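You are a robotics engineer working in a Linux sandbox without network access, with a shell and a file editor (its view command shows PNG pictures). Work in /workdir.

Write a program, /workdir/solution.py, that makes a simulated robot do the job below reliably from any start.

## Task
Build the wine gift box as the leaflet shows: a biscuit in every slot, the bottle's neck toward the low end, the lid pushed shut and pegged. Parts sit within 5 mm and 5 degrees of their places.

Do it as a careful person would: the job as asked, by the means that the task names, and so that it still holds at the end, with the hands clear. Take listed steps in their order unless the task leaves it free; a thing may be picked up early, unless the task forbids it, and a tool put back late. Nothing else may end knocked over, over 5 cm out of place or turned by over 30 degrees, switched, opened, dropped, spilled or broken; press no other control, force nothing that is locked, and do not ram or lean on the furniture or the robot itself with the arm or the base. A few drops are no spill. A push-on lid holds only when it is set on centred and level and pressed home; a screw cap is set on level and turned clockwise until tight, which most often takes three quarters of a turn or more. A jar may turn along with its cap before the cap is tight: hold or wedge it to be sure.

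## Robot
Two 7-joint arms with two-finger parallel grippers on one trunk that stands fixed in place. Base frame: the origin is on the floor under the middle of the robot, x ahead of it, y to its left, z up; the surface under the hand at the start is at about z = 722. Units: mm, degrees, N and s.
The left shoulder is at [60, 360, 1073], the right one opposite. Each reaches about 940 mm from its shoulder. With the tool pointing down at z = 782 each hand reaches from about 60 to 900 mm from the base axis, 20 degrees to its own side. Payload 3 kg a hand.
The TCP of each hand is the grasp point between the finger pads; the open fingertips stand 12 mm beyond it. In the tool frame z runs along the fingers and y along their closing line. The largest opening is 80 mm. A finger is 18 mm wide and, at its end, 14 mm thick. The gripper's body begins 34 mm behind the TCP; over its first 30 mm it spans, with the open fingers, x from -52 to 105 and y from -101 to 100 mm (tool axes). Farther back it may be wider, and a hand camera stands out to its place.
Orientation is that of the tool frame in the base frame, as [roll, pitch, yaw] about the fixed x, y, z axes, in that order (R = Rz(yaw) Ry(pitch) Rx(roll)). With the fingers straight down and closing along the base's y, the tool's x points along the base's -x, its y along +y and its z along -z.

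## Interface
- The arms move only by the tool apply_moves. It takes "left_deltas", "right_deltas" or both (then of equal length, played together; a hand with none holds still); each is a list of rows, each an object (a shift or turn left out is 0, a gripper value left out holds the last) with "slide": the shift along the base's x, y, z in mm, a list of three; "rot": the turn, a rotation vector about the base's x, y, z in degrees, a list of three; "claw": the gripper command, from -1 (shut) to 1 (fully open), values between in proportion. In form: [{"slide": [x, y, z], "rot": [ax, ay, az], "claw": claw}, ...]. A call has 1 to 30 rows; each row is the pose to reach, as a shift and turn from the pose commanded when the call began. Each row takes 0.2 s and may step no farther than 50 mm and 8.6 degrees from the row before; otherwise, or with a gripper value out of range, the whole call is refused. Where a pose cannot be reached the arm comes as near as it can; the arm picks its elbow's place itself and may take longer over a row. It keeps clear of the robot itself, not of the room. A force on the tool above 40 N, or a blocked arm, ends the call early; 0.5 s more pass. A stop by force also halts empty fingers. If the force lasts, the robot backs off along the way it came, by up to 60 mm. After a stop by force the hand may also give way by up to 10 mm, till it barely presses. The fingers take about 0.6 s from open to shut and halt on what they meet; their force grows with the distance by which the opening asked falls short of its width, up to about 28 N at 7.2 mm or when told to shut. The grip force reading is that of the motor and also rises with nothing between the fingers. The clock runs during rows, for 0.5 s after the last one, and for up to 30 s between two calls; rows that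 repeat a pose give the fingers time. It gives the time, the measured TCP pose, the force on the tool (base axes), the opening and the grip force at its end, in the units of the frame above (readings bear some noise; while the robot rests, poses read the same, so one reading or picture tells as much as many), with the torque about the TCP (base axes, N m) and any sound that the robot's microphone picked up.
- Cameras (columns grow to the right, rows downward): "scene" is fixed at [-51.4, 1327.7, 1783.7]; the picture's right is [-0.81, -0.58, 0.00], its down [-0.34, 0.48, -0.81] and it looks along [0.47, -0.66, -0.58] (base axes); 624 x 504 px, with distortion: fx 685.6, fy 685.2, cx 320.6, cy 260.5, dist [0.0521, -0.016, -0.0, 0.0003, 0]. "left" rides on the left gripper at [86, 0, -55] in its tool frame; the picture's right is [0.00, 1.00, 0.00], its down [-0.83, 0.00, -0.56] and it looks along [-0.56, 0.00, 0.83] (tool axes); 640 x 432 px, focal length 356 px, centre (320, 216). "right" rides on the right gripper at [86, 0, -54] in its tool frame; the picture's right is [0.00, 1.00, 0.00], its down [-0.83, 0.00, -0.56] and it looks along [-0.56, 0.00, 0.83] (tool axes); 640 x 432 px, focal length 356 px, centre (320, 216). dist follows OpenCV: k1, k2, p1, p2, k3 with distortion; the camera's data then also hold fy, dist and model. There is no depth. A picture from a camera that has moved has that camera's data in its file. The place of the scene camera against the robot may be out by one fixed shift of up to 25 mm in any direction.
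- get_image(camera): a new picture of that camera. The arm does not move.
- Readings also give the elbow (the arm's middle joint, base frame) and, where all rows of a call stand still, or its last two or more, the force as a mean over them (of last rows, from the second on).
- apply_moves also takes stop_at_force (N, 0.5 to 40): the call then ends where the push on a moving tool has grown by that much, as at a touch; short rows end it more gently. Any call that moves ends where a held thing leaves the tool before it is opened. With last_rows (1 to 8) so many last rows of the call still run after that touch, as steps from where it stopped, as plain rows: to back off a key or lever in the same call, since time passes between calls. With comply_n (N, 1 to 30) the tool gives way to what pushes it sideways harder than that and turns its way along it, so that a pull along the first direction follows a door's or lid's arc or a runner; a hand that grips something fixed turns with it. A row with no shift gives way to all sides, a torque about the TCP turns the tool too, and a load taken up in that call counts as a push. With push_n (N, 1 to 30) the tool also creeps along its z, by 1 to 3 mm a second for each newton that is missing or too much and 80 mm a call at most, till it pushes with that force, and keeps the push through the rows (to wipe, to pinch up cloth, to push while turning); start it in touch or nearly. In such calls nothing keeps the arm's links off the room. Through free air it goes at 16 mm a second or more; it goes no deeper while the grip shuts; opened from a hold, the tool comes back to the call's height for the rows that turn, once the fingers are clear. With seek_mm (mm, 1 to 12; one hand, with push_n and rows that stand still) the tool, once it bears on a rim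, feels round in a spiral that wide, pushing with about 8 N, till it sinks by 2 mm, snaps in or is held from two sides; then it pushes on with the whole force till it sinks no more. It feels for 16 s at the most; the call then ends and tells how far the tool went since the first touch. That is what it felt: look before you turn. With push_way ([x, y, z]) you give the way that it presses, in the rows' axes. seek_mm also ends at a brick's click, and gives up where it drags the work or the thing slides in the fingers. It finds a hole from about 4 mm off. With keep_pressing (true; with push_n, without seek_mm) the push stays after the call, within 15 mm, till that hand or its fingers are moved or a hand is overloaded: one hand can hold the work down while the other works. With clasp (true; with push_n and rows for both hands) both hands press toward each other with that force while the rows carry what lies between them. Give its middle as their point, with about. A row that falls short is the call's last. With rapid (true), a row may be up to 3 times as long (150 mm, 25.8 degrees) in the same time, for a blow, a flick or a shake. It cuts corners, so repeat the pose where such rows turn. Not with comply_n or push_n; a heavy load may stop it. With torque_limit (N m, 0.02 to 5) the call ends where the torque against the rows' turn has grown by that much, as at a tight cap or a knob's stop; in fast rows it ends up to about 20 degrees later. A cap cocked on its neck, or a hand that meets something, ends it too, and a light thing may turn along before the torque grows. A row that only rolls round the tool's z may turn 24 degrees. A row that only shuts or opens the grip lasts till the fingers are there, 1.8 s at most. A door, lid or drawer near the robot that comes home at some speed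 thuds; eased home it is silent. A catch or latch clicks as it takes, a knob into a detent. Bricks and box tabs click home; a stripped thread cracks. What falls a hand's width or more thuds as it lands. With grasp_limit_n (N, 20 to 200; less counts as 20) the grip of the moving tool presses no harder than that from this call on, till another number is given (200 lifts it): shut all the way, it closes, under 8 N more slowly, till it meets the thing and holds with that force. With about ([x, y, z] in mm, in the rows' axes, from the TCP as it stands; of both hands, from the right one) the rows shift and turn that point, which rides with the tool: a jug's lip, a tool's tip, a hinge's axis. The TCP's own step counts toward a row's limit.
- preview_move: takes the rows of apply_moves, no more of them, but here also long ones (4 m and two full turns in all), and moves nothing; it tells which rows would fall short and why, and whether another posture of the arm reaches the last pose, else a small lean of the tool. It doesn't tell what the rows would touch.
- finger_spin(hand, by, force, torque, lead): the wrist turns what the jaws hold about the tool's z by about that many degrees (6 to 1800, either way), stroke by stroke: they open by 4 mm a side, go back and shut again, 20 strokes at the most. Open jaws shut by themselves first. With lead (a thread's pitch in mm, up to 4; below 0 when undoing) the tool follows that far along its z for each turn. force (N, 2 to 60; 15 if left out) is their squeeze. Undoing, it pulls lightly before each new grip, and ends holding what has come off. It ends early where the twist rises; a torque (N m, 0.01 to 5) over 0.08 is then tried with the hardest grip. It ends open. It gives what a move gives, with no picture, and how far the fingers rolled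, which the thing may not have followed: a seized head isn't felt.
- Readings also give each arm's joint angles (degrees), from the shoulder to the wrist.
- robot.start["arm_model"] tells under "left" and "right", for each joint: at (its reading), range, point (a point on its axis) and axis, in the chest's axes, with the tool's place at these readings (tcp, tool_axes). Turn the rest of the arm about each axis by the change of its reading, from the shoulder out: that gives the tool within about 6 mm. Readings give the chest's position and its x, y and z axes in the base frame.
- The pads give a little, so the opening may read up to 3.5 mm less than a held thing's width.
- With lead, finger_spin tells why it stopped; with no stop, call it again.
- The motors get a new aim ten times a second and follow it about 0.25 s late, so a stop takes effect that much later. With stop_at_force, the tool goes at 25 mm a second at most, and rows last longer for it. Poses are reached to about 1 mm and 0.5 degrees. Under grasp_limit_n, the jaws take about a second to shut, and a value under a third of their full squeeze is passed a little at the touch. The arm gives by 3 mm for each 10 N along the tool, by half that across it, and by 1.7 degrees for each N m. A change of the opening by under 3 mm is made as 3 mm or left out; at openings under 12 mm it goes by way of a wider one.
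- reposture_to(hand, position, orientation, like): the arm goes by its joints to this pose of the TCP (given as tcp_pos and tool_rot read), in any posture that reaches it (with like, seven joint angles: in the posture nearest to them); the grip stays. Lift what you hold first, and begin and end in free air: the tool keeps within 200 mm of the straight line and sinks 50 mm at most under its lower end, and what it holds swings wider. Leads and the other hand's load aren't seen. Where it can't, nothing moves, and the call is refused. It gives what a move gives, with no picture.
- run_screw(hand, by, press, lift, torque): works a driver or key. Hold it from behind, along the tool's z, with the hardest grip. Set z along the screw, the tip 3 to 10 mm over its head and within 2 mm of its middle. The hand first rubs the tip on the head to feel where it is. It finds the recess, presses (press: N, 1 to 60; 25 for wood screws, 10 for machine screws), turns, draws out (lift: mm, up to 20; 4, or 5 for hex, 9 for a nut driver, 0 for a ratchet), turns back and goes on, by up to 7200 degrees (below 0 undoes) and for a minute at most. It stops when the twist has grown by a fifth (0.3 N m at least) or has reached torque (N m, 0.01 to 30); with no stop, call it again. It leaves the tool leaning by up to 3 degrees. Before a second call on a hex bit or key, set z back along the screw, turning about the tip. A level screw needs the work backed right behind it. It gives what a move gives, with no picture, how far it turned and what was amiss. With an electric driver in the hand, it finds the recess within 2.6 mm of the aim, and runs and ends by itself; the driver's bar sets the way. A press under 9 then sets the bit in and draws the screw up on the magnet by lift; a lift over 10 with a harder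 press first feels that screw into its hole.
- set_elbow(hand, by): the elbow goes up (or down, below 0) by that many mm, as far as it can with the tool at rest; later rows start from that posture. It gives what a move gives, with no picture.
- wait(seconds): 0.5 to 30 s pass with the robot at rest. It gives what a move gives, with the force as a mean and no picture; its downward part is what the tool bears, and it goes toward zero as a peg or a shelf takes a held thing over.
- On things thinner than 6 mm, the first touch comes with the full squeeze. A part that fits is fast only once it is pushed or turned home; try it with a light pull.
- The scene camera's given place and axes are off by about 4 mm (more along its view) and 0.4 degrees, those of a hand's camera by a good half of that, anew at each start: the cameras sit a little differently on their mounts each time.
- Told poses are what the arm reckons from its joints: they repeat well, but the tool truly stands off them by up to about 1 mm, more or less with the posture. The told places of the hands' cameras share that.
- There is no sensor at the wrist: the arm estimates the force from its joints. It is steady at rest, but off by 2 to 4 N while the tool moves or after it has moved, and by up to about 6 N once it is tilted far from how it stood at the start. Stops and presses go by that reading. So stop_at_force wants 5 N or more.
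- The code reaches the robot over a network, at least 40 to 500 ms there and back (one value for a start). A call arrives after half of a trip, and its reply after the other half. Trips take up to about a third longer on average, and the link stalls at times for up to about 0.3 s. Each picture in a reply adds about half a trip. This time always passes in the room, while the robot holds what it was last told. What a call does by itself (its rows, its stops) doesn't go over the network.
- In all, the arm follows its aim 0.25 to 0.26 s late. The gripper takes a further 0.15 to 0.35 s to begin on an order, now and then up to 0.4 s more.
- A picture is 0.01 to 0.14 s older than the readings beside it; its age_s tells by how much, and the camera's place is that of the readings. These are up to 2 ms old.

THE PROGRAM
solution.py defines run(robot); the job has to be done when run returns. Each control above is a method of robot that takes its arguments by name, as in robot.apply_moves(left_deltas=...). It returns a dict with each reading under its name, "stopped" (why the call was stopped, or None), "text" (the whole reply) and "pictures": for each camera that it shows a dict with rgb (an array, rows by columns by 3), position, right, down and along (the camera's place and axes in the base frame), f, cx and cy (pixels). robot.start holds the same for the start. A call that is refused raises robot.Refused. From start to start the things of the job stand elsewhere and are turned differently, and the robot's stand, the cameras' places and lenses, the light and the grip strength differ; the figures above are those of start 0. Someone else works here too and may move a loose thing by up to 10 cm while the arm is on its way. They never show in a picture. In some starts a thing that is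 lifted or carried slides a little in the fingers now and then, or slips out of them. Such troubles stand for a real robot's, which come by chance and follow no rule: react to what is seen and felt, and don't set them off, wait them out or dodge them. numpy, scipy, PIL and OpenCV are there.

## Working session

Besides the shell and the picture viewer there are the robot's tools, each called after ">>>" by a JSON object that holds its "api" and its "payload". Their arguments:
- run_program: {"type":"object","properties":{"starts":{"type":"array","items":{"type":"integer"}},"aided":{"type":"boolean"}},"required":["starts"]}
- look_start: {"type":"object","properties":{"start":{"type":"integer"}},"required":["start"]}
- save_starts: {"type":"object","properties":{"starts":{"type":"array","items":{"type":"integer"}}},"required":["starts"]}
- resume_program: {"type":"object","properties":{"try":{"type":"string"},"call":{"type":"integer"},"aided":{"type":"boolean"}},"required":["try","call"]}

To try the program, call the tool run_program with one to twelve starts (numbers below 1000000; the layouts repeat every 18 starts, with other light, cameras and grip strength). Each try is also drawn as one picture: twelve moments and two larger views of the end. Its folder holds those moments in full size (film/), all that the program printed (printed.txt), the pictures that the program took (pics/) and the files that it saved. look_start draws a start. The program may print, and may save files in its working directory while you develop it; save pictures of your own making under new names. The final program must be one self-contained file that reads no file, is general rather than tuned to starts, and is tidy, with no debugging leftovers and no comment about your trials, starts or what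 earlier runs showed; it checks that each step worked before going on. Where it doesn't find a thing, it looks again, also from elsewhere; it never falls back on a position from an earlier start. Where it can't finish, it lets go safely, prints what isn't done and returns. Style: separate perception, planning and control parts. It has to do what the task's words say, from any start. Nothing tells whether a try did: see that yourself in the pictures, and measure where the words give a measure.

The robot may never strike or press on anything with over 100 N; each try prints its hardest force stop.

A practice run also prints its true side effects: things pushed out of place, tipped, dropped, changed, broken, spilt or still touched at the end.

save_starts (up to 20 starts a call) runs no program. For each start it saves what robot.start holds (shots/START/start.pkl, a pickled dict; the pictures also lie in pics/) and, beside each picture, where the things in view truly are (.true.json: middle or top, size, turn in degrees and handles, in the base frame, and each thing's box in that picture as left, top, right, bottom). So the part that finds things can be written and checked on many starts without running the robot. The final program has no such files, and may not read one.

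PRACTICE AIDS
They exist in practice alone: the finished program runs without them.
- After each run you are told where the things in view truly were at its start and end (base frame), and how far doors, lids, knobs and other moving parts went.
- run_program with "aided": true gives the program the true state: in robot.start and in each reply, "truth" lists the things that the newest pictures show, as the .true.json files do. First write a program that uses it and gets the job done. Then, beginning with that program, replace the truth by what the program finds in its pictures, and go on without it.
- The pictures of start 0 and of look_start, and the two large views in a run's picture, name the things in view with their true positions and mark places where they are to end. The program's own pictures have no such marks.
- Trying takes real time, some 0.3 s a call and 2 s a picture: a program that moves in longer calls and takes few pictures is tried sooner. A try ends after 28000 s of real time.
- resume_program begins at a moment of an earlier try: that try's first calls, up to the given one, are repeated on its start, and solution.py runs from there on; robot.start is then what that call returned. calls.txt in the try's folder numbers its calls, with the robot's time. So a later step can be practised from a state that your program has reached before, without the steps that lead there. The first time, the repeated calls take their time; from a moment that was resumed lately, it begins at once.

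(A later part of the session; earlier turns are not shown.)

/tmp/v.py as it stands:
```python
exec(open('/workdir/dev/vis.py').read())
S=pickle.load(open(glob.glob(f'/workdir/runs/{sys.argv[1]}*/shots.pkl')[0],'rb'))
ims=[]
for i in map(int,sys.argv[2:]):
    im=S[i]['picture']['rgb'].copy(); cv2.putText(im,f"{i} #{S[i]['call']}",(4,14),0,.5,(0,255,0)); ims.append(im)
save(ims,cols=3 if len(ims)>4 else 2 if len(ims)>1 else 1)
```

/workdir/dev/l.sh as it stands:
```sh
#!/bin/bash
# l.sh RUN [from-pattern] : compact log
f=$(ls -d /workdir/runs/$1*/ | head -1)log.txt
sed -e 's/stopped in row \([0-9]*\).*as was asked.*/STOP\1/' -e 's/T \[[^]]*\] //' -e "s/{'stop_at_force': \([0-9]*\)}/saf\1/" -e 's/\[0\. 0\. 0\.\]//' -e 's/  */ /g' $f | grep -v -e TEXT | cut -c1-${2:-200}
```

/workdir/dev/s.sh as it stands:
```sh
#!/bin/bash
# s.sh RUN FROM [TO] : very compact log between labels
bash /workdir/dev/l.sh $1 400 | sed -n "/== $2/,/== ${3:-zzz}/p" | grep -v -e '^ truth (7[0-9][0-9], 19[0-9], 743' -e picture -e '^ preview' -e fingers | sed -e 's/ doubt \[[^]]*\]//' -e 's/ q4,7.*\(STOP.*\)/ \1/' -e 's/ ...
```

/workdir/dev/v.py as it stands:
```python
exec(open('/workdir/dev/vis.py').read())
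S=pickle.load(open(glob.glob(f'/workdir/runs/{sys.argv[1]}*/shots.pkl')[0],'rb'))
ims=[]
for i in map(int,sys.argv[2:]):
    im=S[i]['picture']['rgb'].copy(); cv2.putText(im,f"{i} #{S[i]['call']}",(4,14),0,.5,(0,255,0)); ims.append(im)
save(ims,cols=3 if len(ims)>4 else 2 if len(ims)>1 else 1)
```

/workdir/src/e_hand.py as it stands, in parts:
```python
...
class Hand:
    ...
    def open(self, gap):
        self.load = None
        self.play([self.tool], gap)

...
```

>>> {"api": "run_program", "payload": {"starts": [0,3,4,5,6,7,8,17], "aided": true}}

```text
start 0: the program ran to its end; ended at 901 s after 572 calls; force stops 0; side effects: none; picture: runs/019_start0/film.png
truly, at the start (base frame, mm): beech biscuit middle [675.0, 305.0, 749.0], turned 0.0 degrees; beech biscuit middle [675.0, 271.0, 749.0], turned 0.0 degrees; beech biscuit middle [675.0, 237.0, 749.0], turned 0.0 degrees; beech biscuit middle [675.0, 203.0, 749.0], turned 0.0 degrees; beech biscuit middle [675.0, 169.0, 749.0], turned 0.0 degrees; beech biscuit middle [675.0, 135.0, 749.0], turned 0.0 degrees; trimmed box side middle [725.0, 384.0, 779.0], turned 0.0 degrees; trimmed box side middle [725.0, 439.0, 779.0], turned 0.0 degrees; tall box end middle [650.0, 498.0, 779.0], turned 0.0 degrees; low box end middle [800.0, 498.0, 771.0], turned 0.0 degrees; walnut body yoke middle [650.0, 555.0, 754.0], turned 0.0 degrees; walnut neck yoke middle [800.0, 555.0, 761.0], turned 0.0 degrees; small wine bottle middle [725.0, -25.0, 769.0], turned 0.0 degrees; thin pine lid middle [725.0, -145.0, 759.0], turned 0.0 degrees; red lid peg middle [673.0, 56.0, 750.0], turned 46.0 degrees; gift box parts board middle [725.0, 190.0, 743.0], turned -90.0 degrees
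truly, at the end (base frame, mm): trimmed box side middle [722.0, 190.0, 797.0], turned -89.0 degrees; trimmed box side middle [832.0, 191.0, 797.0], turned 90.0 degrees; tall box end middle [776.0, 325.0, 797.0], turned 0.0 degrees; low box end middle [778.0, 54.0, 789.0], turned 1.0 degrees; thin pine lid middle [777.0, 182.0, 838.0], turned -89.0 degrees; red lid peg middle [778.0, 54.0, 834.0], turned 47.0 degrees; gift box parts board middle [725.0, 190.0, 743.0], turned -90.0 degrees
real 953 calls 572 pictures 190

start 3: the program ran to its end; ended at 844 s after 488 calls; force stops 0; side effects: none; picture: runs/019_start3/film.png
truly, at the start (base frame, mm): beech biscuit middle [675.0, 305.0, 749.0], turned 0.0 degrees; beech biscuit middle [675.0, 271.0, 749.0], turned 0.0 degrees; beech biscuit middle [675.0, 237.0, 749.0], turned 0.0 degrees; beech biscuit middle [675.0, 203.0, 749.0], turned 0.0 degrees; beech biscuit middle [675.0, 169.0, 749.0], turned 0.0 degrees; beech biscuit middle [675.0, 135.0, 749.0], turned 0.0 degrees; trimmed box side middle [725.0, 384.0, 779.0], turned 0.0 degrees; trimmed box side middle [725.0, 439.0, 779.0], turned 0.0 degrees; tall box end middle [650.0, 498.0, 779.0], turned 0.0 degrees; low box end middle [800.0, 498.0, 771.0], turned 0.0 degrees; walnut body yoke middle [650.0, 555.0, 754.0], turned 0.0 degrees; walnut neck yoke middle [800.0, 555.0, 761.0], turned 0.0 degrees; small wine bottle middle [725.0, -25.0, 769.0], turned 0.0 degrees; thin pine lid middle [725.0, -145.0, 759.0], turned 0.0 degrees; red lid peg middle [566.0, 148.0, 750.0], turned -95.0 degrees; gift box parts board middle [725.0, 190.0, 743.0], turned -90.0 degrees
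truly, at the end (base frame, mm): trimmed box side middle [723.0, 191.0, 797.0], turned -90.0 degrees; trimmed box side middle [833.0, 190.0, 797.0], turned 90.0 degrees; tall box end middle [779.0, 326.0, 797.0], turned 0.0 degrees; low box end middle [778.0, 55.0, 789.0], turned 0.0 degrees; thin pine lid middle [779.0, 182.0, 838.0], turned -90.0 degrees; red lid peg middle [778.0, 55.0, 834.0], turned -96.0 degrees; gift box parts board middle [725.0, 190.0, 743.0], turned -90.0 degrees
real 815 calls 488 pictures 150

start 4: the program ran to its end; ended at 1369 s after 842 calls; force stops 0; side effects: none; picture: runs/019_start4/film.png
truly, at the start (base frame, mm): beech biscuit middle [675.0, 305.0, 749.0], turned 0.0 degrees; beech biscuit middle [675.0, 271.0, 749.0], turned 0.0 degrees; beech biscuit middle [675.0, 237.0, 749.0], turned 0.0 degrees; beech biscuit middle [675.0, 203.0, 749.0], turned 0.0 degrees; beech biscuit middle [675.0, 169.0, 749.0], turned 0.0 degrees; beech biscuit middle [675.0, 135.0, 749.0], turned 0.0 degrees; trimmed box side middle [725.0, 384.0, 779.0], turned 0.0 degrees; trimmed box side middle [725.0, 439.0, 779.0], turned 0.0 degrees; tall box end middle [650.0, 498.0, 779.0], turned 0.0 degrees; low box end middle [800.0, 498.0, 771.0], turned 0.0 degrees; walnut body yoke middle [650.0, 555.0, 754.0], turned 0.0 degrees; walnut neck yoke middle [800.0, 555.0, 761.0], turned 0.0 degrees; small wine bottle middle [725.0, -25.0, 769.0], turned 0.0 degrees; thin pine lid middle [725.0, -145.0, 759.0], turned 0.0 degrees; red lid peg middle [561.0, 213.0, 738.0], turned -6.0 degrees; gift box parts board middle [725.0, 190.0, 743.0], turned -90.0 degrees
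truly, at the end (base frame, mm): trimmed box side middle [725.0, 191.0, 797.0], turned -89.0 degrees; trimmed box side middle [835.0, 192.0, 797.0], turned 91.0 degrees; tall box end middle [773.0, 380.0, 751.0], turned 3.0 degrees; low box end middle [781.0, 54.0, 789.0], turned 1.0 degrees; thin pine lid middle [780.0, 183.0, 838.0], turned -89.0 degrees; red lid peg middle [782.0, 55.0, 834.0], turned -6.0 degrees; gift box parts board middle [725.0, 190.0, 743.0], turned -90.0 degrees
   not seated tall end
real 1451 calls 842 pictures 305

start 5: the program ran to its end; ended at 774 s after 508 calls; force stops 0; side effects: none; picture: runs/019_start5/film.png
truly, at the start (base frame, mm): beech biscuit middle [675.0, 305.0, 749.0], turned 0.0 degrees; beech biscuit middle [675.0, 271.0, 749.0], turned 0.0 degrees; beech biscuit middle [675.0, 237.0, 749.0], turned 0.0 degrees; beech biscuit middle [675.0, 203.0, 749.0], turned 0.0 degrees; beech biscuit middle [675.0, 169.0, 749.0], turned 0.0 degrees; beech biscuit middle [675.0, 135.0, 749.0], turned 0.0 degrees; trimmed box side middle [725.0, 384.0, 779.0], turned 0.0 degrees; trimmed box side middle [725.0, 439.0, 779.0], turned 0.0 degrees; tall box end middle [650.0, 498.0, 779.0], turned 0.0 degrees; low box end middle [800.0, 498.0, 771.0], turned 0.0 degrees; walnut body yoke middle [650.0, 555.0, 754.0], turned 0.0 degrees; walnut neck yoke middle [800.0, 555.0, 761.0], turned 0.0 degrees; small wine bottle middle [725.0, -25.0, 769.0], turned 0.0 degrees; thin pine lid middle [725.0, -145.0, 759.0], turned 0.0 degrees; red lid peg middle [594.0, 239.0, 750.0], turned -139.0 degrees; plywood offcut middle [102.0, 850.0, 749.0], turned 3.0 degrees
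truly, at the end (base frame, mm): trimmed box side middle [723.0, 190.0, 797.0], turned -90.0 degrees; trimmed box side middle [833.0, 191.0, 797.0], turned 90.0 degrees; tall box end middle [778.0, 325.0, 797.0], turned 0.0 degrees; low box end middle [779.0, 55.0, 789.0], turned 0.0 degrees; thin pine lid middle [778.0, 182.0, 838.0], turned -90.0 degrees; red lid peg middle [779.0, 55.0, 834.0], turned -141.0 degrees; gift box parts board middle [725.0, 190.0, 743.0], turned -90.0 degrees
real 816 calls 508 pictures 158

start 6: the program ran to its end; ended at 1014 s after 538 calls; force stops 0; side effects: none; picture: runs/019_start6/film.png
truly, at the start (base frame, mm): beech biscuit middle [675.0, 305.0, 749.0], turned 0.0 degrees; beech biscuit middle [675.0, 271.0, 749.0], turned 0.0 degrees; beech biscuit middle [675.0, 237.0, 749.0], turned 0.0 degrees; beech biscuit middle [675.0, 203.0, 749.0], turned 0.0 degrees; beech biscuit middle [675.0, 169.0, 749.0], turned 0.0 degrees; beech biscuit middle [675.0, 135.0, 749.0], turned 0.0 degrees; trimmed box side middle [725.0, 384.0, 779.0], turned 0.0 degrees; trimmed box side middle [725.0, 439.0, 779.0], turned 0.0 degrees; tall box end middle [650.0, 498.0, 779.0], turned 0.0 degrees; low box end middle [800.0, 498.0, 771.0], turned 0.0 degrees; walnut body yoke middle [650.0, 555.0, 754.0], turned 0.0 degrees; walnut neck yoke middle [800.0, 555.0, 761.0], turned 0.0 degrees; small wine bottle middle [725.0, -25.0, 769.0], turned 0.0 degrees; thin pine lid middle [725.0, -145.0, 759.0], turned 0.0 degrees; red lid peg middle [619.0, 156.0, 750.0], turned -57.0 degrees; gift box parts board middle [725.0, 190.0, 743.0], turned -90.0 degrees
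truly, at the end (base frame, mm): trimmed box side middle [723.0, 192.0, 797.0], turned -90.0 degrees; trimmed box side middle [833.0, 196.0, 797.0], turned 90.0 degrees; tall box end middle [779.0, 326.0, 797.0], turned 0.0 degrees; low box end middle [777.0, 55.0, 789.0], turned -1.0 degrees; thin pine lid middle [778.0, 183.0, 838.0], turned -91.0 degrees; red lid peg middle [777.0, 55.0, 834.0], turned -58.0 degrees; gift box parts board middle [725.0, 190.0, 743.0], turned -90.0 degrees
real 983 calls 538 pictures 170

start 7: the program ran to its end; ended at 913 s after 562 calls; force stops 0; side effects: none; picture: runs/019_start7/film.png
truly, at the start (base frame, mm): beech biscuit middle [675.0, 305.0, 749.0], turned 0.0 degrees; beech biscuit middle [675.0, 271.0, 749.0], turned 0.0 degrees; beech biscuit middle [675.0, 237.0, 749.0], turned 0.0 degrees; beech biscuit middle [675.0, 203.0, 749.0], turned 0.0 degrees; beech biscuit middle [675.0, 169.0, 749.0], turned 0.0 degrees; beech biscuit middle [675.0, 135.0, 749.0], turned 0.0 degrees; trimmed box side middle [725.0, 384.0, 779.0], turned 0.0 degrees; trimmed box side middle [725.0, 439.0, 779.0], turned 0.0 degrees; tall box end middle [650.0, 498.0, 779.0], turned 0.0 degrees; low box end middle [800.0, 498.0, 771.0], turned 0.0 degrees; walnut body yoke middle [650.0, 555.0, 754.0], turned 0.0 degrees; walnut neck yoke middle [800.0, 555.0, 761.0], turned 0.0 degrees; small wine bottle middle [725.0, -25.0, 769.0], turned 0.0 degrees; thin pine lid middle [725.0, -145.0, 759.0], turned 0.0 degrees; red lid peg middle [560.0, 193.0, 738.0], turned -136.0 degrees; gift box parts board middle [725.0, 190.0, 743.0], turned -90.0 degrees
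truly, at the end (base frame, mm): trimmed box side middle [723.0, 194.0, 797.0], turned -90.0 degrees; trimmed box side middle [833.0, 195.0, 797.0], turned 90.0 degrees; tall box end middle [779.0, 326.0, 797.0], turned 0.0 degrees; low box end middle [779.0, 54.0, 789.0], turned 0.0 degrees; thin pine lid middle [778.0, 183.0, 838.0], turned -90.0 degrees; red lid peg middle [778.0, 54.0, 834.0], turned -136.0 degrees; gift box parts board middle [725.0, 190.0, 743.0], turned -90.0 degrees
   not seated body yoke
real 939 calls 562 pictures 186

start 8: the program ran to its end; ended at 326 s after 218 calls; force stops 0; side effects: none; picture: runs/019_start8/film.png
truly, at the start (base frame, mm): beech biscuit middle [675.0, 305.0, 749.0], turned 0.0 degrees; beech biscuit middle [675.0, 271.0, 749.0], turned 0.0 degrees; beech biscuit middle [675.0, 237.0, 749.0], turned 0.0 degrees; beech biscuit middle [675.0, 203.0, 749.0], turned 0.0 degrees; beech biscuit middle [675.0, 169.0, 749.0], turned 0.0 degrees; beech biscuit middle [675.0, 135.0, 749.0], turned 0.0 degrees; trimmed box side middle [725.0, 384.0, 779.0], turned 0.0 degrees; trimmed box side middle [725.0, 439.0, 779.0], turned 0.0 degrees; tall box end middle [650.0, 498.0, 779.0], turned 0.0 degrees; low box end middle [800.0, 498.0, 771.0], turned 0.0 degrees; walnut body yoke middle [650.0, 555.0, 754.0], turned 0.0 degrees; walnut neck yoke middle [800.0, 555.0, 761.0], turned 0.0 degrees; small wine bottle middle [725.0, -25.0, 769.0], turned 0.0 degrees; thin pine lid middle [725.0, -145.0, 759.0], turned 0.0 degrees; red lid peg middle [567.0, 125.0, 750.0], turned -17.0 degrees; gift box parts board middle [725.0, 190.0, 743.0], turned -90.0 degrees
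truly, at the end (base frame, mm): beech biscuit middle [697.0, 291.0, 761.0], turned 48.0 degrees; beech biscuit middle [777.0, 325.0, 751.0], turned 0.0 degrees; beech biscuit middle [831.0, 274.0, 751.0], turned 90.0 degrees; beech biscuit middle [724.0, 105.0, 751.0], turned -90.0 degrees; beech biscuit middle [778.0, 54.0, 751.0], turned 0.0 degrees; beech biscuit middle [831.0, 105.0, 751.0], turned 90.0 degrees; trimmed box side middle [680.0, 668.0, 767.0], turned 0.0 degrees; trimmed box side middle [725.0, 448.0, 780.0], turned 0.0 degrees; tall box end middle [650.0, 509.0, 779.0], turned 0.0 degrees; low box end middle [800.0, 498.0, 771.0], turned 0.0 degrees; walnut body yoke middle [650.0, 555.0, 754.0], turned 0.0 degrees; walnut neck yoke middle [800.0, 555.0, 761.0], turned 0.0 degrees; small wine bottle middle [725.0, -25.0, 769.0], turned 0.0 degrees; thin pine lid middle [725.0, -145.0, 759.0], turned 0.0 degrees; red lid peg middle [567.0, 125.0, 750.0], turned -17.0 degrees; gift box parts board middle [725.0, 190.0, 743.0], turned -90.0 degrees
the biscuit 6 slipped out of the fingers
trouble: the biscuit 6 could not be taken
real 278 calls 218 pictures 45

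start 17: the program ran to its end; ended at 722 s after 495 calls; force stops 0; side effects: none; picture: runs/019_start17/film.png
truly, at the start (base frame, mm): beech biscuit middle [675.0, 305.0, 749.0], turned 0.0 degrees; beech biscuit middle [675.0, 271.0, 749.0], turned 0.0 degrees; beech biscuit middle [675.0, 237.0, 749.0], turned 0.0 degrees; beech biscuit middle [675.0, 203.0, 749.0], turned 0.0 degrees; beech biscuit middle [675.0, 169.0, 749.0], turned 0.0 degrees; beech biscuit middle [675.0, 135.0, 749.0], turned 0.0 degrees; trimmed box side middle [725.0, 384.0, 779.0], turned 0.0 degrees; trimmed box side middle [725.0, 439.0, 779.0], turned 0.0 degrees; tall box end middle [650.0, 498.0, 779.0], turned 0.0 degrees; low box end middle [800.0, 498.0, 771.0], turned 0.0 degrees; walnut body yoke middle [650.0, 555.0, 754.0], turned 0.0 degrees; walnut neck yoke middle [800.0, 555.0, 761.0], turned 0.0 degrees; small wine bottle middle [725.0, -25.0, 769.0], turned 0.0 degrees; thin pine lid middle [725.0, -145.0, 759.0], turned 0.0 degrees; red lid peg middle [681.0, 347.0, 750.0], turned 170.0 degrees; gift box parts board middle [725.0, 190.0, 743.0], turned -90.0 degrees
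truly, at the end (base frame, mm): trimmed box side middle [722.0, 189.0, 797.0], turned -89.0 degrees; trimmed box side middle [833.0, 192.0, 797.0], turned 90.0 degrees; tall box end middle [777.0, 326.0, 797.0], turned 1.0 degrees; low box end middle [779.0, 55.0, 789.0], turned 1.0 degrees; walnut neck yoke middle [785.0, 346.0, 761.0], turned 1.0 degrees; small wine bottle middle [725.0, -25.0, 769.0], turned 0.0 degrees; thin pine lid middle [725.0, -145.0, 759.0], turned 0.0 degrees; red lid peg middle [681.0, 347.0, 750.0], turned 170.0 degrees; slotted box bottom middle [777.0, 190.0, 743.0], turned -89.0 degrees
   not seated body yoke
the neck yoke slipped out of the fingers
trouble: the neck yoke was not found
real 784 calls 495 pictures 166
```

```bash
cd /workdir && for s in 0 3 4 5 6 7 8 17; do echo "start $s: $(grep -h '^   attempt' runs/019_start$s/log.txt | awk '{k=$2"@"int($3); n[k]++; if(!(k in o)){o[k]=++c; a[c]=k}} END{for(i=1;i<=c;i++) if(n[a[i]]>1) printf "%s x%d  ", a[i], n[a[i]]}')"; done; bash dev/s.sh 019_start8 biscuit_5 | cut -c1-150 | head -50
```

```text
start 0: far_side@11 x3  near_side@11 x2  body_yoke@75 x4  peg@15 x2  
start 3: 
start 4: far_side@11 x4  near_side@11 x7  low_end@90 x2  low_end@11 x2  body_yoke@75 x20  neck_yoke@75 x13  
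start 5: near_side@11 x3  neck_yoke@75 x2  
start 6: near_side@11 x2  body_yoke@75 x4  
start 7: body_yoke@75 x6  neck_yoke@75 x4  
start 8: 
start 17: near_side@11 x4  body_yoke@75 x12  
== biscuit_5 at call 163 t=257.4 real 239
grip biscuit 6 [675.44 305.37 764.27 0 0 -0.12] 0
#165 l n8 [-101.56 -19.97 -16.57] [0 0 -0.02] -0.55 -> [675.3 305.5 798.9] [180 0.2 179.7] F [-0.8 0.4 -0.3] gap 17.8 0.1
 fit biscuit 6 [-0.08 -0.12 -0.1 0 0 -0.03] 14/14
 truth (675, 305, 749, 0, 2) (777, 325, 751, 0, 4) (831, 274, 751, 90, 3) (724, 105, 751, -90, 3) (778, 54, 751, 0, 2) (831, 105, 751, 90, 2)
#167 l n2 [-0.08 -0.12 -19.1 ] [0 0 -0.03] -> [674.8 304.9 779.9] [180 0.2 179.7] F [-1. 0.4 0.8] gap 17.8 0.0
#168 l n6 [0 0 -16.] saf12 -> [675.1 305.9 763.5] [180 0.2 179.7] F [-0.8 0.2 0.5] gap 17.8 0.0
#169 l n1 [0 0 0.] -1.0 -> [675.1 305.9 763.6] [180 0.2 179.7] F [-0.7 0 0.6] gap 3.0 41.8
#170 l n2 [0 0 0.] -> [675.1 305.8 763.6] [180 0.2 179.7] F [-0.7 0.1 0.6] gap 3.0 41.9
#171 l n5 [0 0 25.] -> [675. 305.8 788.8] [180 0.2 179.7] F [-0.1 0.7 -0.2] gap 3.0 41.8
#172 l n17 [48.83 -30.67 5.32] [0 0 90.04] -> [708.7 284.1 793.9] F [-1.3 -0.4 -0.7] gap 0.0 32.7stopped in row 11 (left hand): the held thing left th
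#173 l n5 [0 0 30.] -> [708.5 284.6 824.1] [179.9 -0.2 -117.4] F [-0.5 0.3 0.5] gap 0.0 32.8
grip biscuit 6 [675.44 305.37 764.27 0 0 -0.12] 0
#175 l n12 [-33.26 21.27 -24.63] [-0.07 -0.29 -62.72] -0.55 -> [675.3 305.7 799.1] [180 0 179.7] F [-1.5 0.7 0 ] gap 18.1 0.0
 fit biscuit 6 [0.05 -0.24 0.03 0 0 -0.16] 13/14
 truth (697, 291, 761, 41, 5) (777, 325, 751, 0, 4) (831, 274, 751, 90, 3) (724, 105, 751, -90, 3) (778, 54, 751, 0, 2) (831, 105, 751, 90, 2)
#177 l n2 [0.05 -0.24 -18.97] [0 0 -0.16] -> [675.3 305.6 780.2] [180 0 179.7] F [-1. 0.9 0.2] gap 18.1 0.1
#178 l n6 [0 0 -16.] saf12 -> [675.7 305.7 764.5] [180 0 179.7] F [0 0 0.2] gap 18.1 0.0
#179 l n1 [0 0 0.] -1.0 -> [675.7 305.7 764.5] [180 0 179.7] F [0 -0.1 0.2] gap 0.0 32.9
#180 l n2 [0 0 0.] -> [675.7 305.7 764.5] [180 0 179.7] F [0 -0.2 0.1] gap 0.0 32.3
#181 l n1 [0 0 0.] -0.55 -> [675.7 305.7 764.5] [180 0 179.7] F [0 0 0.1] gap 18.1 0.1
#182 l n6 [0 0 40.] [0 0 0.] -> [675. 305.1 804.4] [180 0 179.7] F [-1.9 0 -0.8] gap 18.1 0.0
grip biscuit 6 [675.5 305.13 764.29 0 0 -0.28] 0
#184 l n3 [0 0 -5.] -0.55 -> [675.1 305.1 799.7] [180 0 179.7] F [-1.9 -0.4 0.1] gap 18.1 0.1
 fit biscuit 6 [0.21 0.05 0 0 0 -0.09] 14/14
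 truth (697, 291, 761, 44, 5) (777, 325, 751, 0, 4) (831, 274, 751, 90, 3) (724, 105, 751, -90, 3) (778, 54, 751, 0, 2) (831, 105, 751, 90, 2)
#186 l n2 [0.21 0.05 -19. ] [0 0 -0.09] -> [675.3 305.3 780.6] [180 0 179.7] F [-1.8 -1. 0.3] gap 18.1 0.1
#187 l n6 [0 0 -16.] saf12 -> [675.7 305.2 763.9] [180 0 179.7] F [-1. -0.8 -0.1] gap 18.1 0.2
#188 l n1 [0 0 0.] -1.0 -> [675.7 305.2 763.9] [180 0 179.7] F [-1. -0.8 -0.1] gap 0.0 32.7
#189 l n2 [0 0 0.] -> [675.7 305.2 763.9] [180 0 179.7] F [-1. -0.8 -0.1] gap 0.0 32.4
#190 l n1 [0 0 0.] -0.55 -> [675.7 305.2 763.9] [180 0 179.7] F [-1. -0.8 -0.1] gap 18.1 0.1
#191 l n6 [0 0 40.] [0 0 0.] -> [675.2 305.3 804.2] [180 0 179.7] F [-0.5 0.8 -1.1] gap 18.1 0.0
grip biscuit 6 [675.71 305.18 764.3 0 0 -0.36] 0
#193 l n3 [0 0 -5.] -0.55 -> [675.2 305.4 799.6] [180 0 179.7] F [-0.6 0.4 0.3] gap 18.1 0.0
 fit biscuit 6 [0.27 -0.02 0.02 0 0 -0.16] 14/14
 truth (698, 291, 761, 44, 5) (777, 325, 751, 0, 4) (831, 274, 751, 90, 3) (724, 105, 751, -90, 3) (778, 54, 751, 0, 2) (831, 105, 751, 90, 2)
#195 l n2 [0.27 -0.02 -18.98] [0 0 -0.16] -> [675.9 305.2 780.2] [180 0 179.7] F [-0.3 0.5 0.6] gap 18.1 0.0
#196 l n6 [0 0 -16.] saf12 -> [676.1 305.8 764.4] [180 0 179.7] F [0.3 0.5 0.7] gap 18.1 0.1
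#197 l n1 [0 0 0.] -1.0 -> [676.1 305.8 764.5] [180 0 179.7] F [0.3 0.6 0.9] gap 0.0 32.4
#198 l n2 [0 0 0.] -> [676.1 305.8 764.5] [180 0 179.7] F [0.3 0.5 0.8] gap 0.0 32.3
#199 l n1 [0 0 0.] -0.55 -> [676.1 305.8 764.5] [180 0 179.7] F [0.2 0.5 0.7] gap 18.1 0.0
#200 l n6 [0 0 40.] [0 0 -0.02] -> [675.6 305.5 804.1] [180 0 179.7] F [-0.2 -0.4 0.4] gap 18.1 0.0
grip biscuit 6 [675.98 305.16 764.32 0 0 -0.52] 0
#202 l n3 [0 0 -5.] [0 0 -0.02] -0.55 -> [675.5 306. 799.1] [180 0 179.7] F [-0.7 -0.2 0.7] gap 18.1 0.0
 fit biscuit 6 [0.25 -0.31 0.03 0 0 0.01] 14/14
 truth (698, 291, 761, 44, 5) (777, 325, 751, 0, 4) (831, 274, 751, 90, 3) (724, 105, 751, -90, 3) (778, 54, 751, 0, 2) (831, 105, 751, 90, 2)
#204 l n2 [0.25 -0.35 -18.97] [0 0 -0.01] -> [675.7 305.5 780.6] [180 0 179.7] F [-0.7 0.2 0.7] gap 18.1 0.0
#205 l n6 [0 0 -16.] saf12 -> [676.4 304.8 764.3] [180 0 179.7] F [0.4 0.4 1.4] gap 18.1 0.0
#206 l n1 [0 0 0.] -1.0 -> [676.4 304.8 764.4] [-180 0 179.3] F [0.6 0.4 1.1] gap 0.0 33.0
#207 l n2 [0 0 0.] -> [676.4 304.8 764.4] [-180 0 179.3] F [0.5 0.4 1.1] gap 0.0 32.8
```

View /workdir/runs/019_start8/film.png

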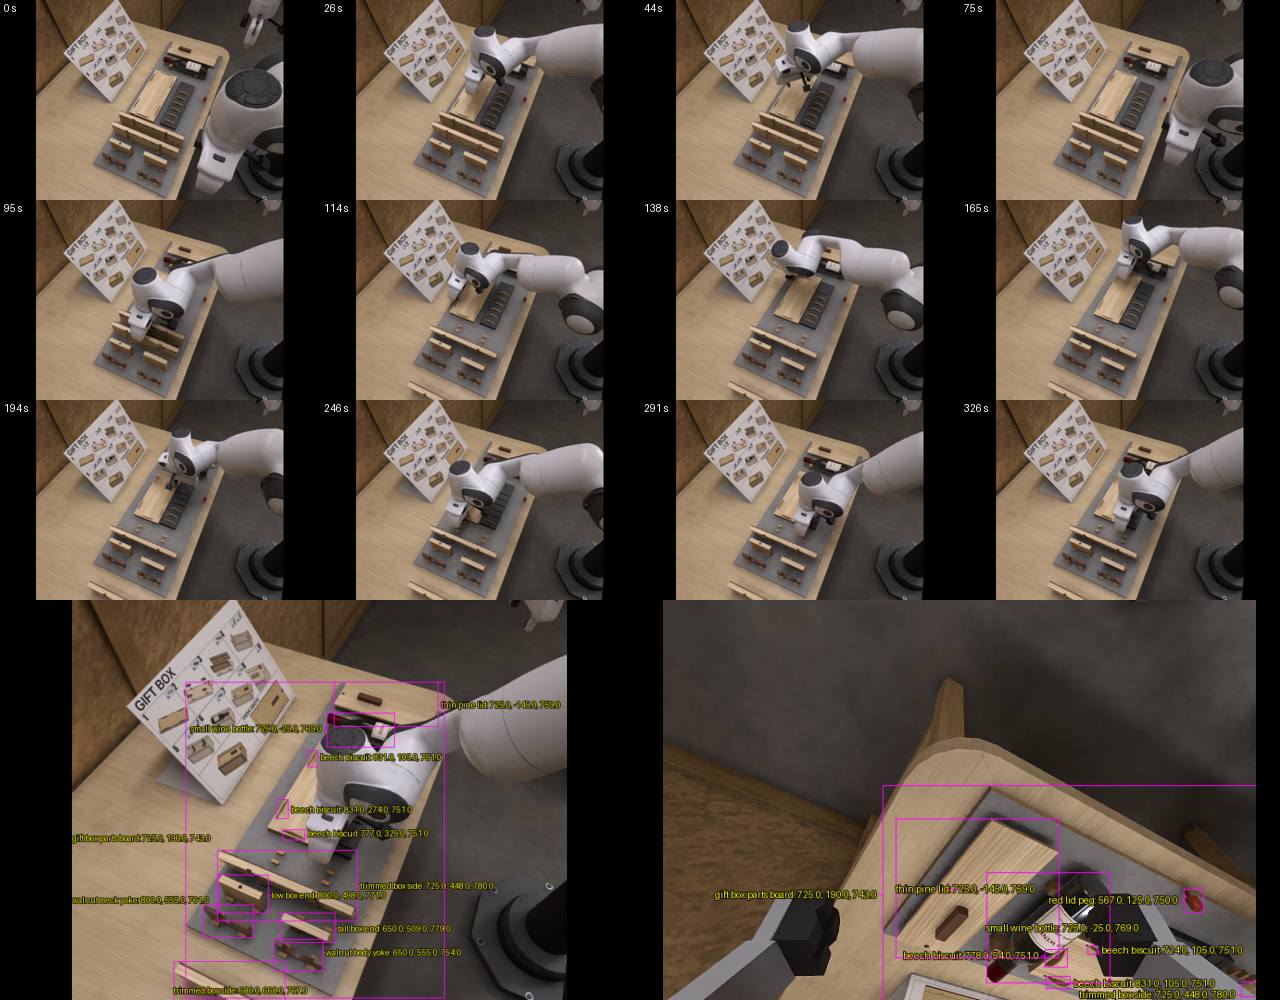

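```bash
cd /workdir && cat > dev/tr.py <<'E'
"""tr.py RUN [name-part] : when each thing's true pose changed"""
import sys,pickle,glob,numpy as np
S=pickle.load(open(glob.glob(f'/workdir/runs/{sys.argv[1]}*/shots.pkl')[0],'rb')); last={}
for i,s in enumerate(S):
    seen={}
    for t in s['truth'] or []:
        k=t.get('id',t['name'])
        if len(sys.argv)>2 and not any(a in t['name'] for a in sys.argv[2:]): continue
        seen.setdefault(t['name'],[]).append((*[int(c) for c in t['centre']],int(t['yaw']),t['tilt']))
    for n,vs in seen.items():
        for v in vs:
            if not any(np.abs(np.subtract(v,u)).max()<=1.5 for u in last.get(n,[])):
                print(i,'#%d'%s['call'],n,v); last.setdefault(n,[]).append(v)
E
python3 dev/tr.py 019_start8 side end; python3 - <<'E'
import pickle
S=pickle.load(open('/workdir/runs/019_start8/shots.pkl','rb')); print(S[-1]['truth'][0])
E
python3 dev/v.py 019_start8 40 41 42 44
```

```text
0 #3 trimmed box side (725, 384, 779, 0, 0)
0 #3 trimmed box side (725, 439, 779, 0, 0)
0 #3 tall box end (650, 498, 779, 0, 0)
0 #3 low box end (800, 498, 771, 0, 0)
16 #59 trimmed box side (680, 668, 767, 0, 0)
16 #59 trimmed box side (725, 448, 780, 0, 14)
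16 #59 tall box end (650, 509, 779, 0, 16)
{'name': 'beech biscuit', 'centre': [697.0, 291.0, 761.0], 'size': [56.0, 4.0, 23.0], 'yaw': 48.0, 'tilt': 5, 'foot_top_z': [748.0, 775.0]}
```

View /tmp/m.png

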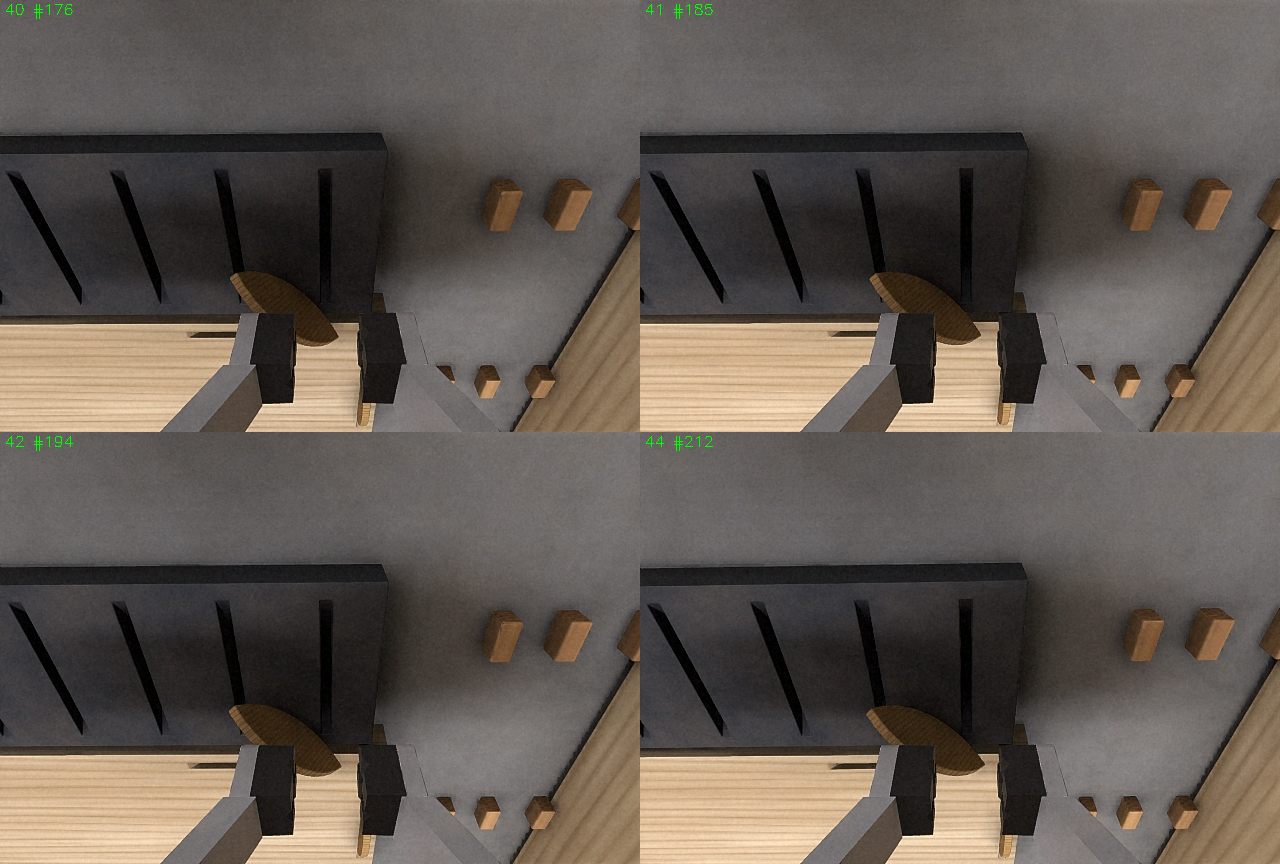

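```bash
cd /workdir && bash dev/s.sh 019_start8 survey clear | cut -c1-190; for s in 0 3 4 5 6 7 17; do echo "-- $s"; python3 dev/tr.py 019_start$s side end yoke| awk '$1<25 && $1>0'; done;  python3 dev/v.py 019_start8 14 15 16 17
```

```text
== survey at call 46 t=74.9 real 109
grip near side [725.6 384.32 813.77 0 0 -0.12] 0
#48 l n13 [245.6 -35.68 -151.23] [0 0 -0.12] -0.01 -> [725.8 384.4 848.7] [-180 -0.1 180 ] F [-0.2 0.1 0.2] gap 40.0 0.0
 fit near side [0.95 0.05 -0.66 0 0 -0.24] 31/40
 truth (725, 384, 779, 0, 0) (725, 439, 779, 0, 0)
#50 l n2 [0.95 0.05 -19.66] [0 0 -0.24] -> [726.1 384.2 830.2] [180 -0.1 179.5] F [-0.5 -0.1 1.1] gap 40.0 0.2
#51 l n6 [0 0 -16.] saf12 -> [725.8 384.3 812.9] [180 -0.2 179.5] F [-0.6 0.5 0.3] gap 40.0 0.1
#52 l n1 [0 0 0.] -1.0 -> [725.8 384.3 812.9] [180 -0.1 179.6] F [-0.6 0.5 0.3] gap 17.8 41.7
#53 l n2 [0 0 0.] -> [725.8 384.3 812.9] [180 -0.1 179.6] F [-0.6 0.6 0.3] gap 17.8 42.3
#54 l n5 [0 0 25.] -> [726. 384.6 837.9] [180 -0.2 179.5] F [0.1 -0.2 -2.2] gap 17.6 41.9
#55 l n28 [-45.37 284.74 -21.34] [0 0 0.24] -> [680.9 669.3 817.4] [-179.9 -0.2 179.9] F [-0.4 0.9 -1.2] gap 17.6 41.8
#56 l n8 [0 0 -18.] saf8 -> [681.3 669.4 815.6] [-179.9 -0.1 179.9] F [-0.4 0.5 0 ] gap 17.6 42.5 STOP4
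 short 16.83
#57 l n1 [0 0 0.] -0.31 -> [681.3 669.4 815.6] [-179.9 0 179.9] F [-0.3 0.3 0.6] gap 27.5 0.1
#58 l n8 [0 0 50.] -> [680.3 669.1 865.5] [-179.9 0 179.9] F [-0.3 0.7 -0.3] gap 27.5 0.0
 fit seated near side [0.31 -0.29 -0.49 0.2 -0.08 -0.27] 47/54
 truth (680, 668, 767, 0, 0) (725, 448, 780, 0, 14)
== clear at call 59 t=107.5 real 128
-- 0
16 #59 trimmed box side (678, 668, 767, 1, 0)
-- 3
16 #59 trimmed box side (681, 669, 767, 0, 0)
-- 4
16 #59 trimmed box side (677, 668, 767, 1, 0)
-- 5
16 #59 trimmed box side (680, 670, 767, 0, 0)
-- 6
16 #59 trimmed box side (683, 670, 767, 0, 0)
-- 7
16 #59 trimmed box side (680, 668, 767, 0, 0)
-- 17
16 #59 trimmed box side (678, 668, 767, 0, 0)
```

View /tmp/m.png

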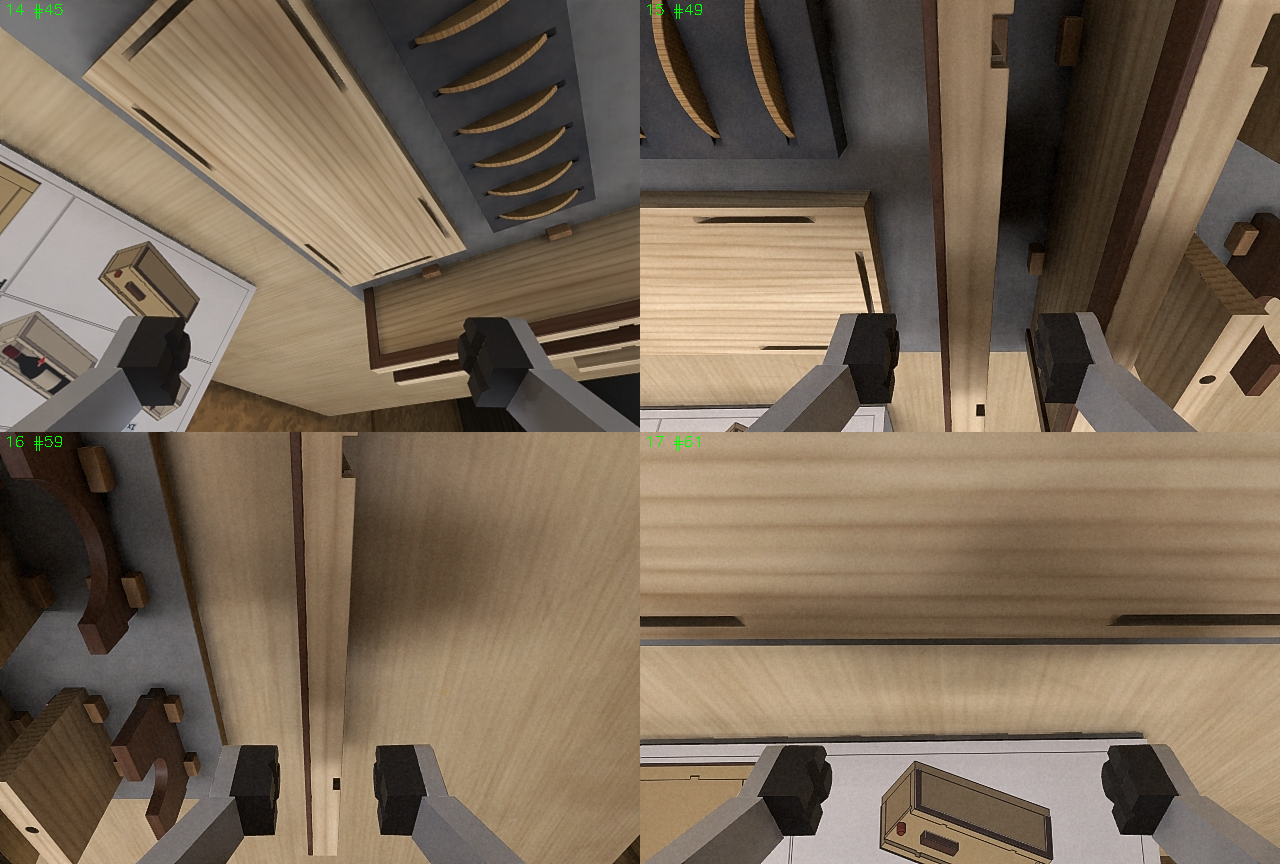

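```bash
cd /workdir && bash dev/s.sh 019_start4 near_side tall_end | grep -v -e '^ fit \(register\)' | cut -c1-150 | head -70; python3 dev/tr.py 019_start4 tall
```

```text
== near_side at call 303 t=505.6 real 481
grip tall end [647.71 497.68 817.7 0 0 0.46] 0
#305 l n17 [-76.05 307.8 -25.97] [-0.07 -0.08 89.16] -0.07 -> [648. 497.7 852.3] [179.9 -0.2 -179.4] F [-0.7 -0.2 0.6] gap 36.8 0.1
 fit tall end [2.4 1.05 -0.12 0 0 0 ] 41/56
 truth (650, 498, 779, 0, 0) (800, 498, 771, 0, 0)
#307 l n2 [2.39 1.07 -19.12] [0 0 -0.] -> [650.1 498.6 833.3] [179.9 -0.3 -179.5] F [-0.2 -0.2 1.1] gap 36.8 0.0
#308 l n6 [0 0 -16.] saf12 -> [650.2 498.6 817.4] [179.9 -0.3 -179.5] F [0.1 -0.3 1.7] gap 36.8 0.1
#309 l n1 [0 0 0.] -1.0 -> [650.2 498.6 817.5] [179.9 -0.2 -179.5] F [0.1 -0.6 1.8] gap 14.6 40.7
#310 l n2 [0 0 0.] -> [650.2 498.6 817.5] [179.9 -0.2 -179.5] F [0.2 -0.3 1.9] gap 14.6 41.0
#311 l n5 [0 0 25.] -> [650 498.3 841.9] [179.9 -0.3 -179.4] F [0 -0.2 -0.2] gap 14.6 40.8
#312 l n15 [125.66 -171.77 98.08] [0 0 1.15] -> [776.2 326.9 940.1] [179.9 -0.1 -178.2] F [0 0.6 -1.5] gap 14.6 41.6
#314 r n18 [263.93 463.16 -66.86] [31.17 -21.99 47.83] 1.0 -> [744.2 163.3 933.2] [-179.7 37. -100.7] F [0.3 -0.4 0 ] gap 80.0 0.0
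 fit bottom [1.43 -0.25 0.71 0 0 -0.09] 125/146
 truth (778, 189, 743, -89, 0)
 fit far side [-0.04 -0.08 0.02 -0.07 0.03 0 ] 183/198
 truth (724, 189, 797, -89, 0) (833, 192, 797, 91, 0)
 fit near side [0.02 -0.01 -0.05 0 0.01 0 ] 65/78
 truth (724, 189, 797, -89, 0) (833, 192, 797, 91, 0)
 held [-0.14 0 -1.1 0 0.18 0 ] [0.13 0 0.1 0 0.14 0 ] 68/83
 truth (776, 327, 902, 2, 0) (800, 498, 771, 0, 0)
 aside -0.29 0.33
 miss [-0.17 -1.15 -10.39 0 -0.18 -0.09]
#317 l n2 [-0.17 -1.15 0 ] [0 -0.18 -0.09] -> [776.2 326.3 939.9] [179.8 -0.1 -178.3] F [-0.1 0.6 -0.5] gap 14.6 40.9
#318 l n5 [0 0 -10.39] saf8 -> [776.1 325.8 930 ] [179.8 -0.1 -178.3] F [0.5 -0.8 0.5] gap 14.6 41.0
 fit bottom [-0.13 0.26 0.18 0 0 -0.05] 118/139
 truth (778, 189, 743, -89, 0)
 fit far side [0.01 -0.11 0.04 -0.11 0.01 0.01] 180/194
 truth (724, 189, 797, -89, 0) (833, 192, 797, 91, 0)
 fit near side [0.06 -0.01 -0.11 0.01 0 0 ] 59/77
 truth (724, 189, 797, -89, 0) (833, 192, 797, 91, 0)
 held [0.19 0 -0.27 0 0.08 0 ] [0.14 0 0.13 0 0.15 0 ] 64/83
 truth (776, 325, 892, 2, 0) (800, 498, 771, 0, 0)
 aside -0.47 0.34
 miss [0.51 0.61 -0.09 0 -0.08 -0.05]
#321 l n2 [0.51 0.61 0 ] [0 -0.08 -0.05] -> [776.2 325.9 929.9] [179.8 -0.1 -178.3] F [0.5 -0.8 0.5] gap 14.6 40.7
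#322 l n7 [0 0 -10.09] saf8 -> [776.4 326.3 919.8] [179.8 -0.1 -178.2] F [0.5 -0.2 0.9] gap 14.6 40.9
 fit bottom [0.19 -0.11 0.14 0 0 -0.11] 113/127
 truth (778, 189, 743, -89, 0)
 fit far side [-0.01 -0.11 0.01 -0.08 0 0.02] 165/181
 truth (724, 189, 797, -89, 0) (833, 192, 797, 91, 0)
 fit near side [0.22 -0.02 -0.07 -0.01 0 0 ] 62/75
 truth (724, 189, 797, -89, 0) (833, 192, 797, 91, 0)
 held [0.2 0 -0.27 0 0.02 0 ] [0.15 0 0.12 0 0.16 0 ] 61/83
 truth (776, 326, 882, 2, 0) (800, 498, 771, 0, 0)
 aside -0.49 0.35
 height -4.79
 attempt tall_end 90.0 1 -0.08 0.13 -5.38 0.2 0.26 0.33
 fit bottom [0.48 -0.02 -0.12 0 0 -0.01] 114/127
 truth (778, 189, 743, -89, 0)
 fit far side [0.01 -0.05 0.01 -0.04 0 0.01] 165/181
 truth (724, 189, 797, -89, 0) (833, 192, 797, 91, 0)
 fit near side [0 -0.03 -0.08 -0.01 0 0 ] 63/75
 truth (724, 189, 797, -89, 0) (833, 192, 797, 91, 0)
 held [-0.08 0 0.26 0 0.03 0 ] [0.15 0 0.12 0 0.16 0 ] 62/80
 truth (776, 326, 881, 2, 0) (800, 498, 771, 0, 0)
 aside -0.41 0.35
 miss [0.36 0.23 -68.49 0 -0.12 -0.16]
#327 l n2 [0.36 0.23 0 ] [0 -0.12 -0.16] -> [776.3 326.3 919.9] [179.9 0.4 -178.7] F [-0.3 0.4 0.6] gap 14.6 40.8
#328 l n16 [0 0 -68.49] saf8 -> [776.3 326.2 850.5] [179.9 0.4 -178.8] F [-0.6 -1.1 0.2] gap 14.6 40.4
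 fit bottom [-0.82 -0.25 1.51 0 0 0.16] 58/76
 truth (778, 189, 743, -89, 0)
 fit far side [-0.07 0.01 -0.02 0.04 0.01 -0.06] 116/133
 truth (724, 189, 797, -89, 0) (834, 192, 797, 91, 0)
 fit near side [-0.61 0.12 0.06 0.08 0.01 0.02] 55/69
 truth (724, 189, 797, -89, 0) (834, 192, 797, 91, 0)
 held [1.26 0 0.65 0 1.28 0 ] [0.14 0 0.21 0 0.28 0 ] 38/65
 truth (777, 326, 813, 1, 1) (800, 498, 771, 0, 0)
 miss [0.69 0.84 2.19 0.03 -1.28 0.16]
#331 l n2 [0.69 0.84 2.19] [0.03 -1.28 0.16] -> [777.1 327.3 853.1] [-180 1.3 -178.8] F [-0.7 -1.3 -1.2] gap 14.6 40.7
#332 l n7 [0 0 -10.] saf8 -> [776.9 326.6 845.6] [-179.9 1.7 -178.3] F [-2.2 -1. 4.5] gap 14.6 40.9
0 #3 tall box end (650, 498, 779, 0, 0)
90 #315 tall box end (776, 327, 902, 2, 0)
92 #319 tall box end (776, 325, 891, 2, 0)
94 #323 tall box end (776, 326, 881, 2, 0)
98 #329 tall box end (777, 326, 812, 1, 1)
100 #333 tall box end (778, 326, 807, 2, 2)
102 #338 tall box end (774, 380, 751, 4, 91)
```

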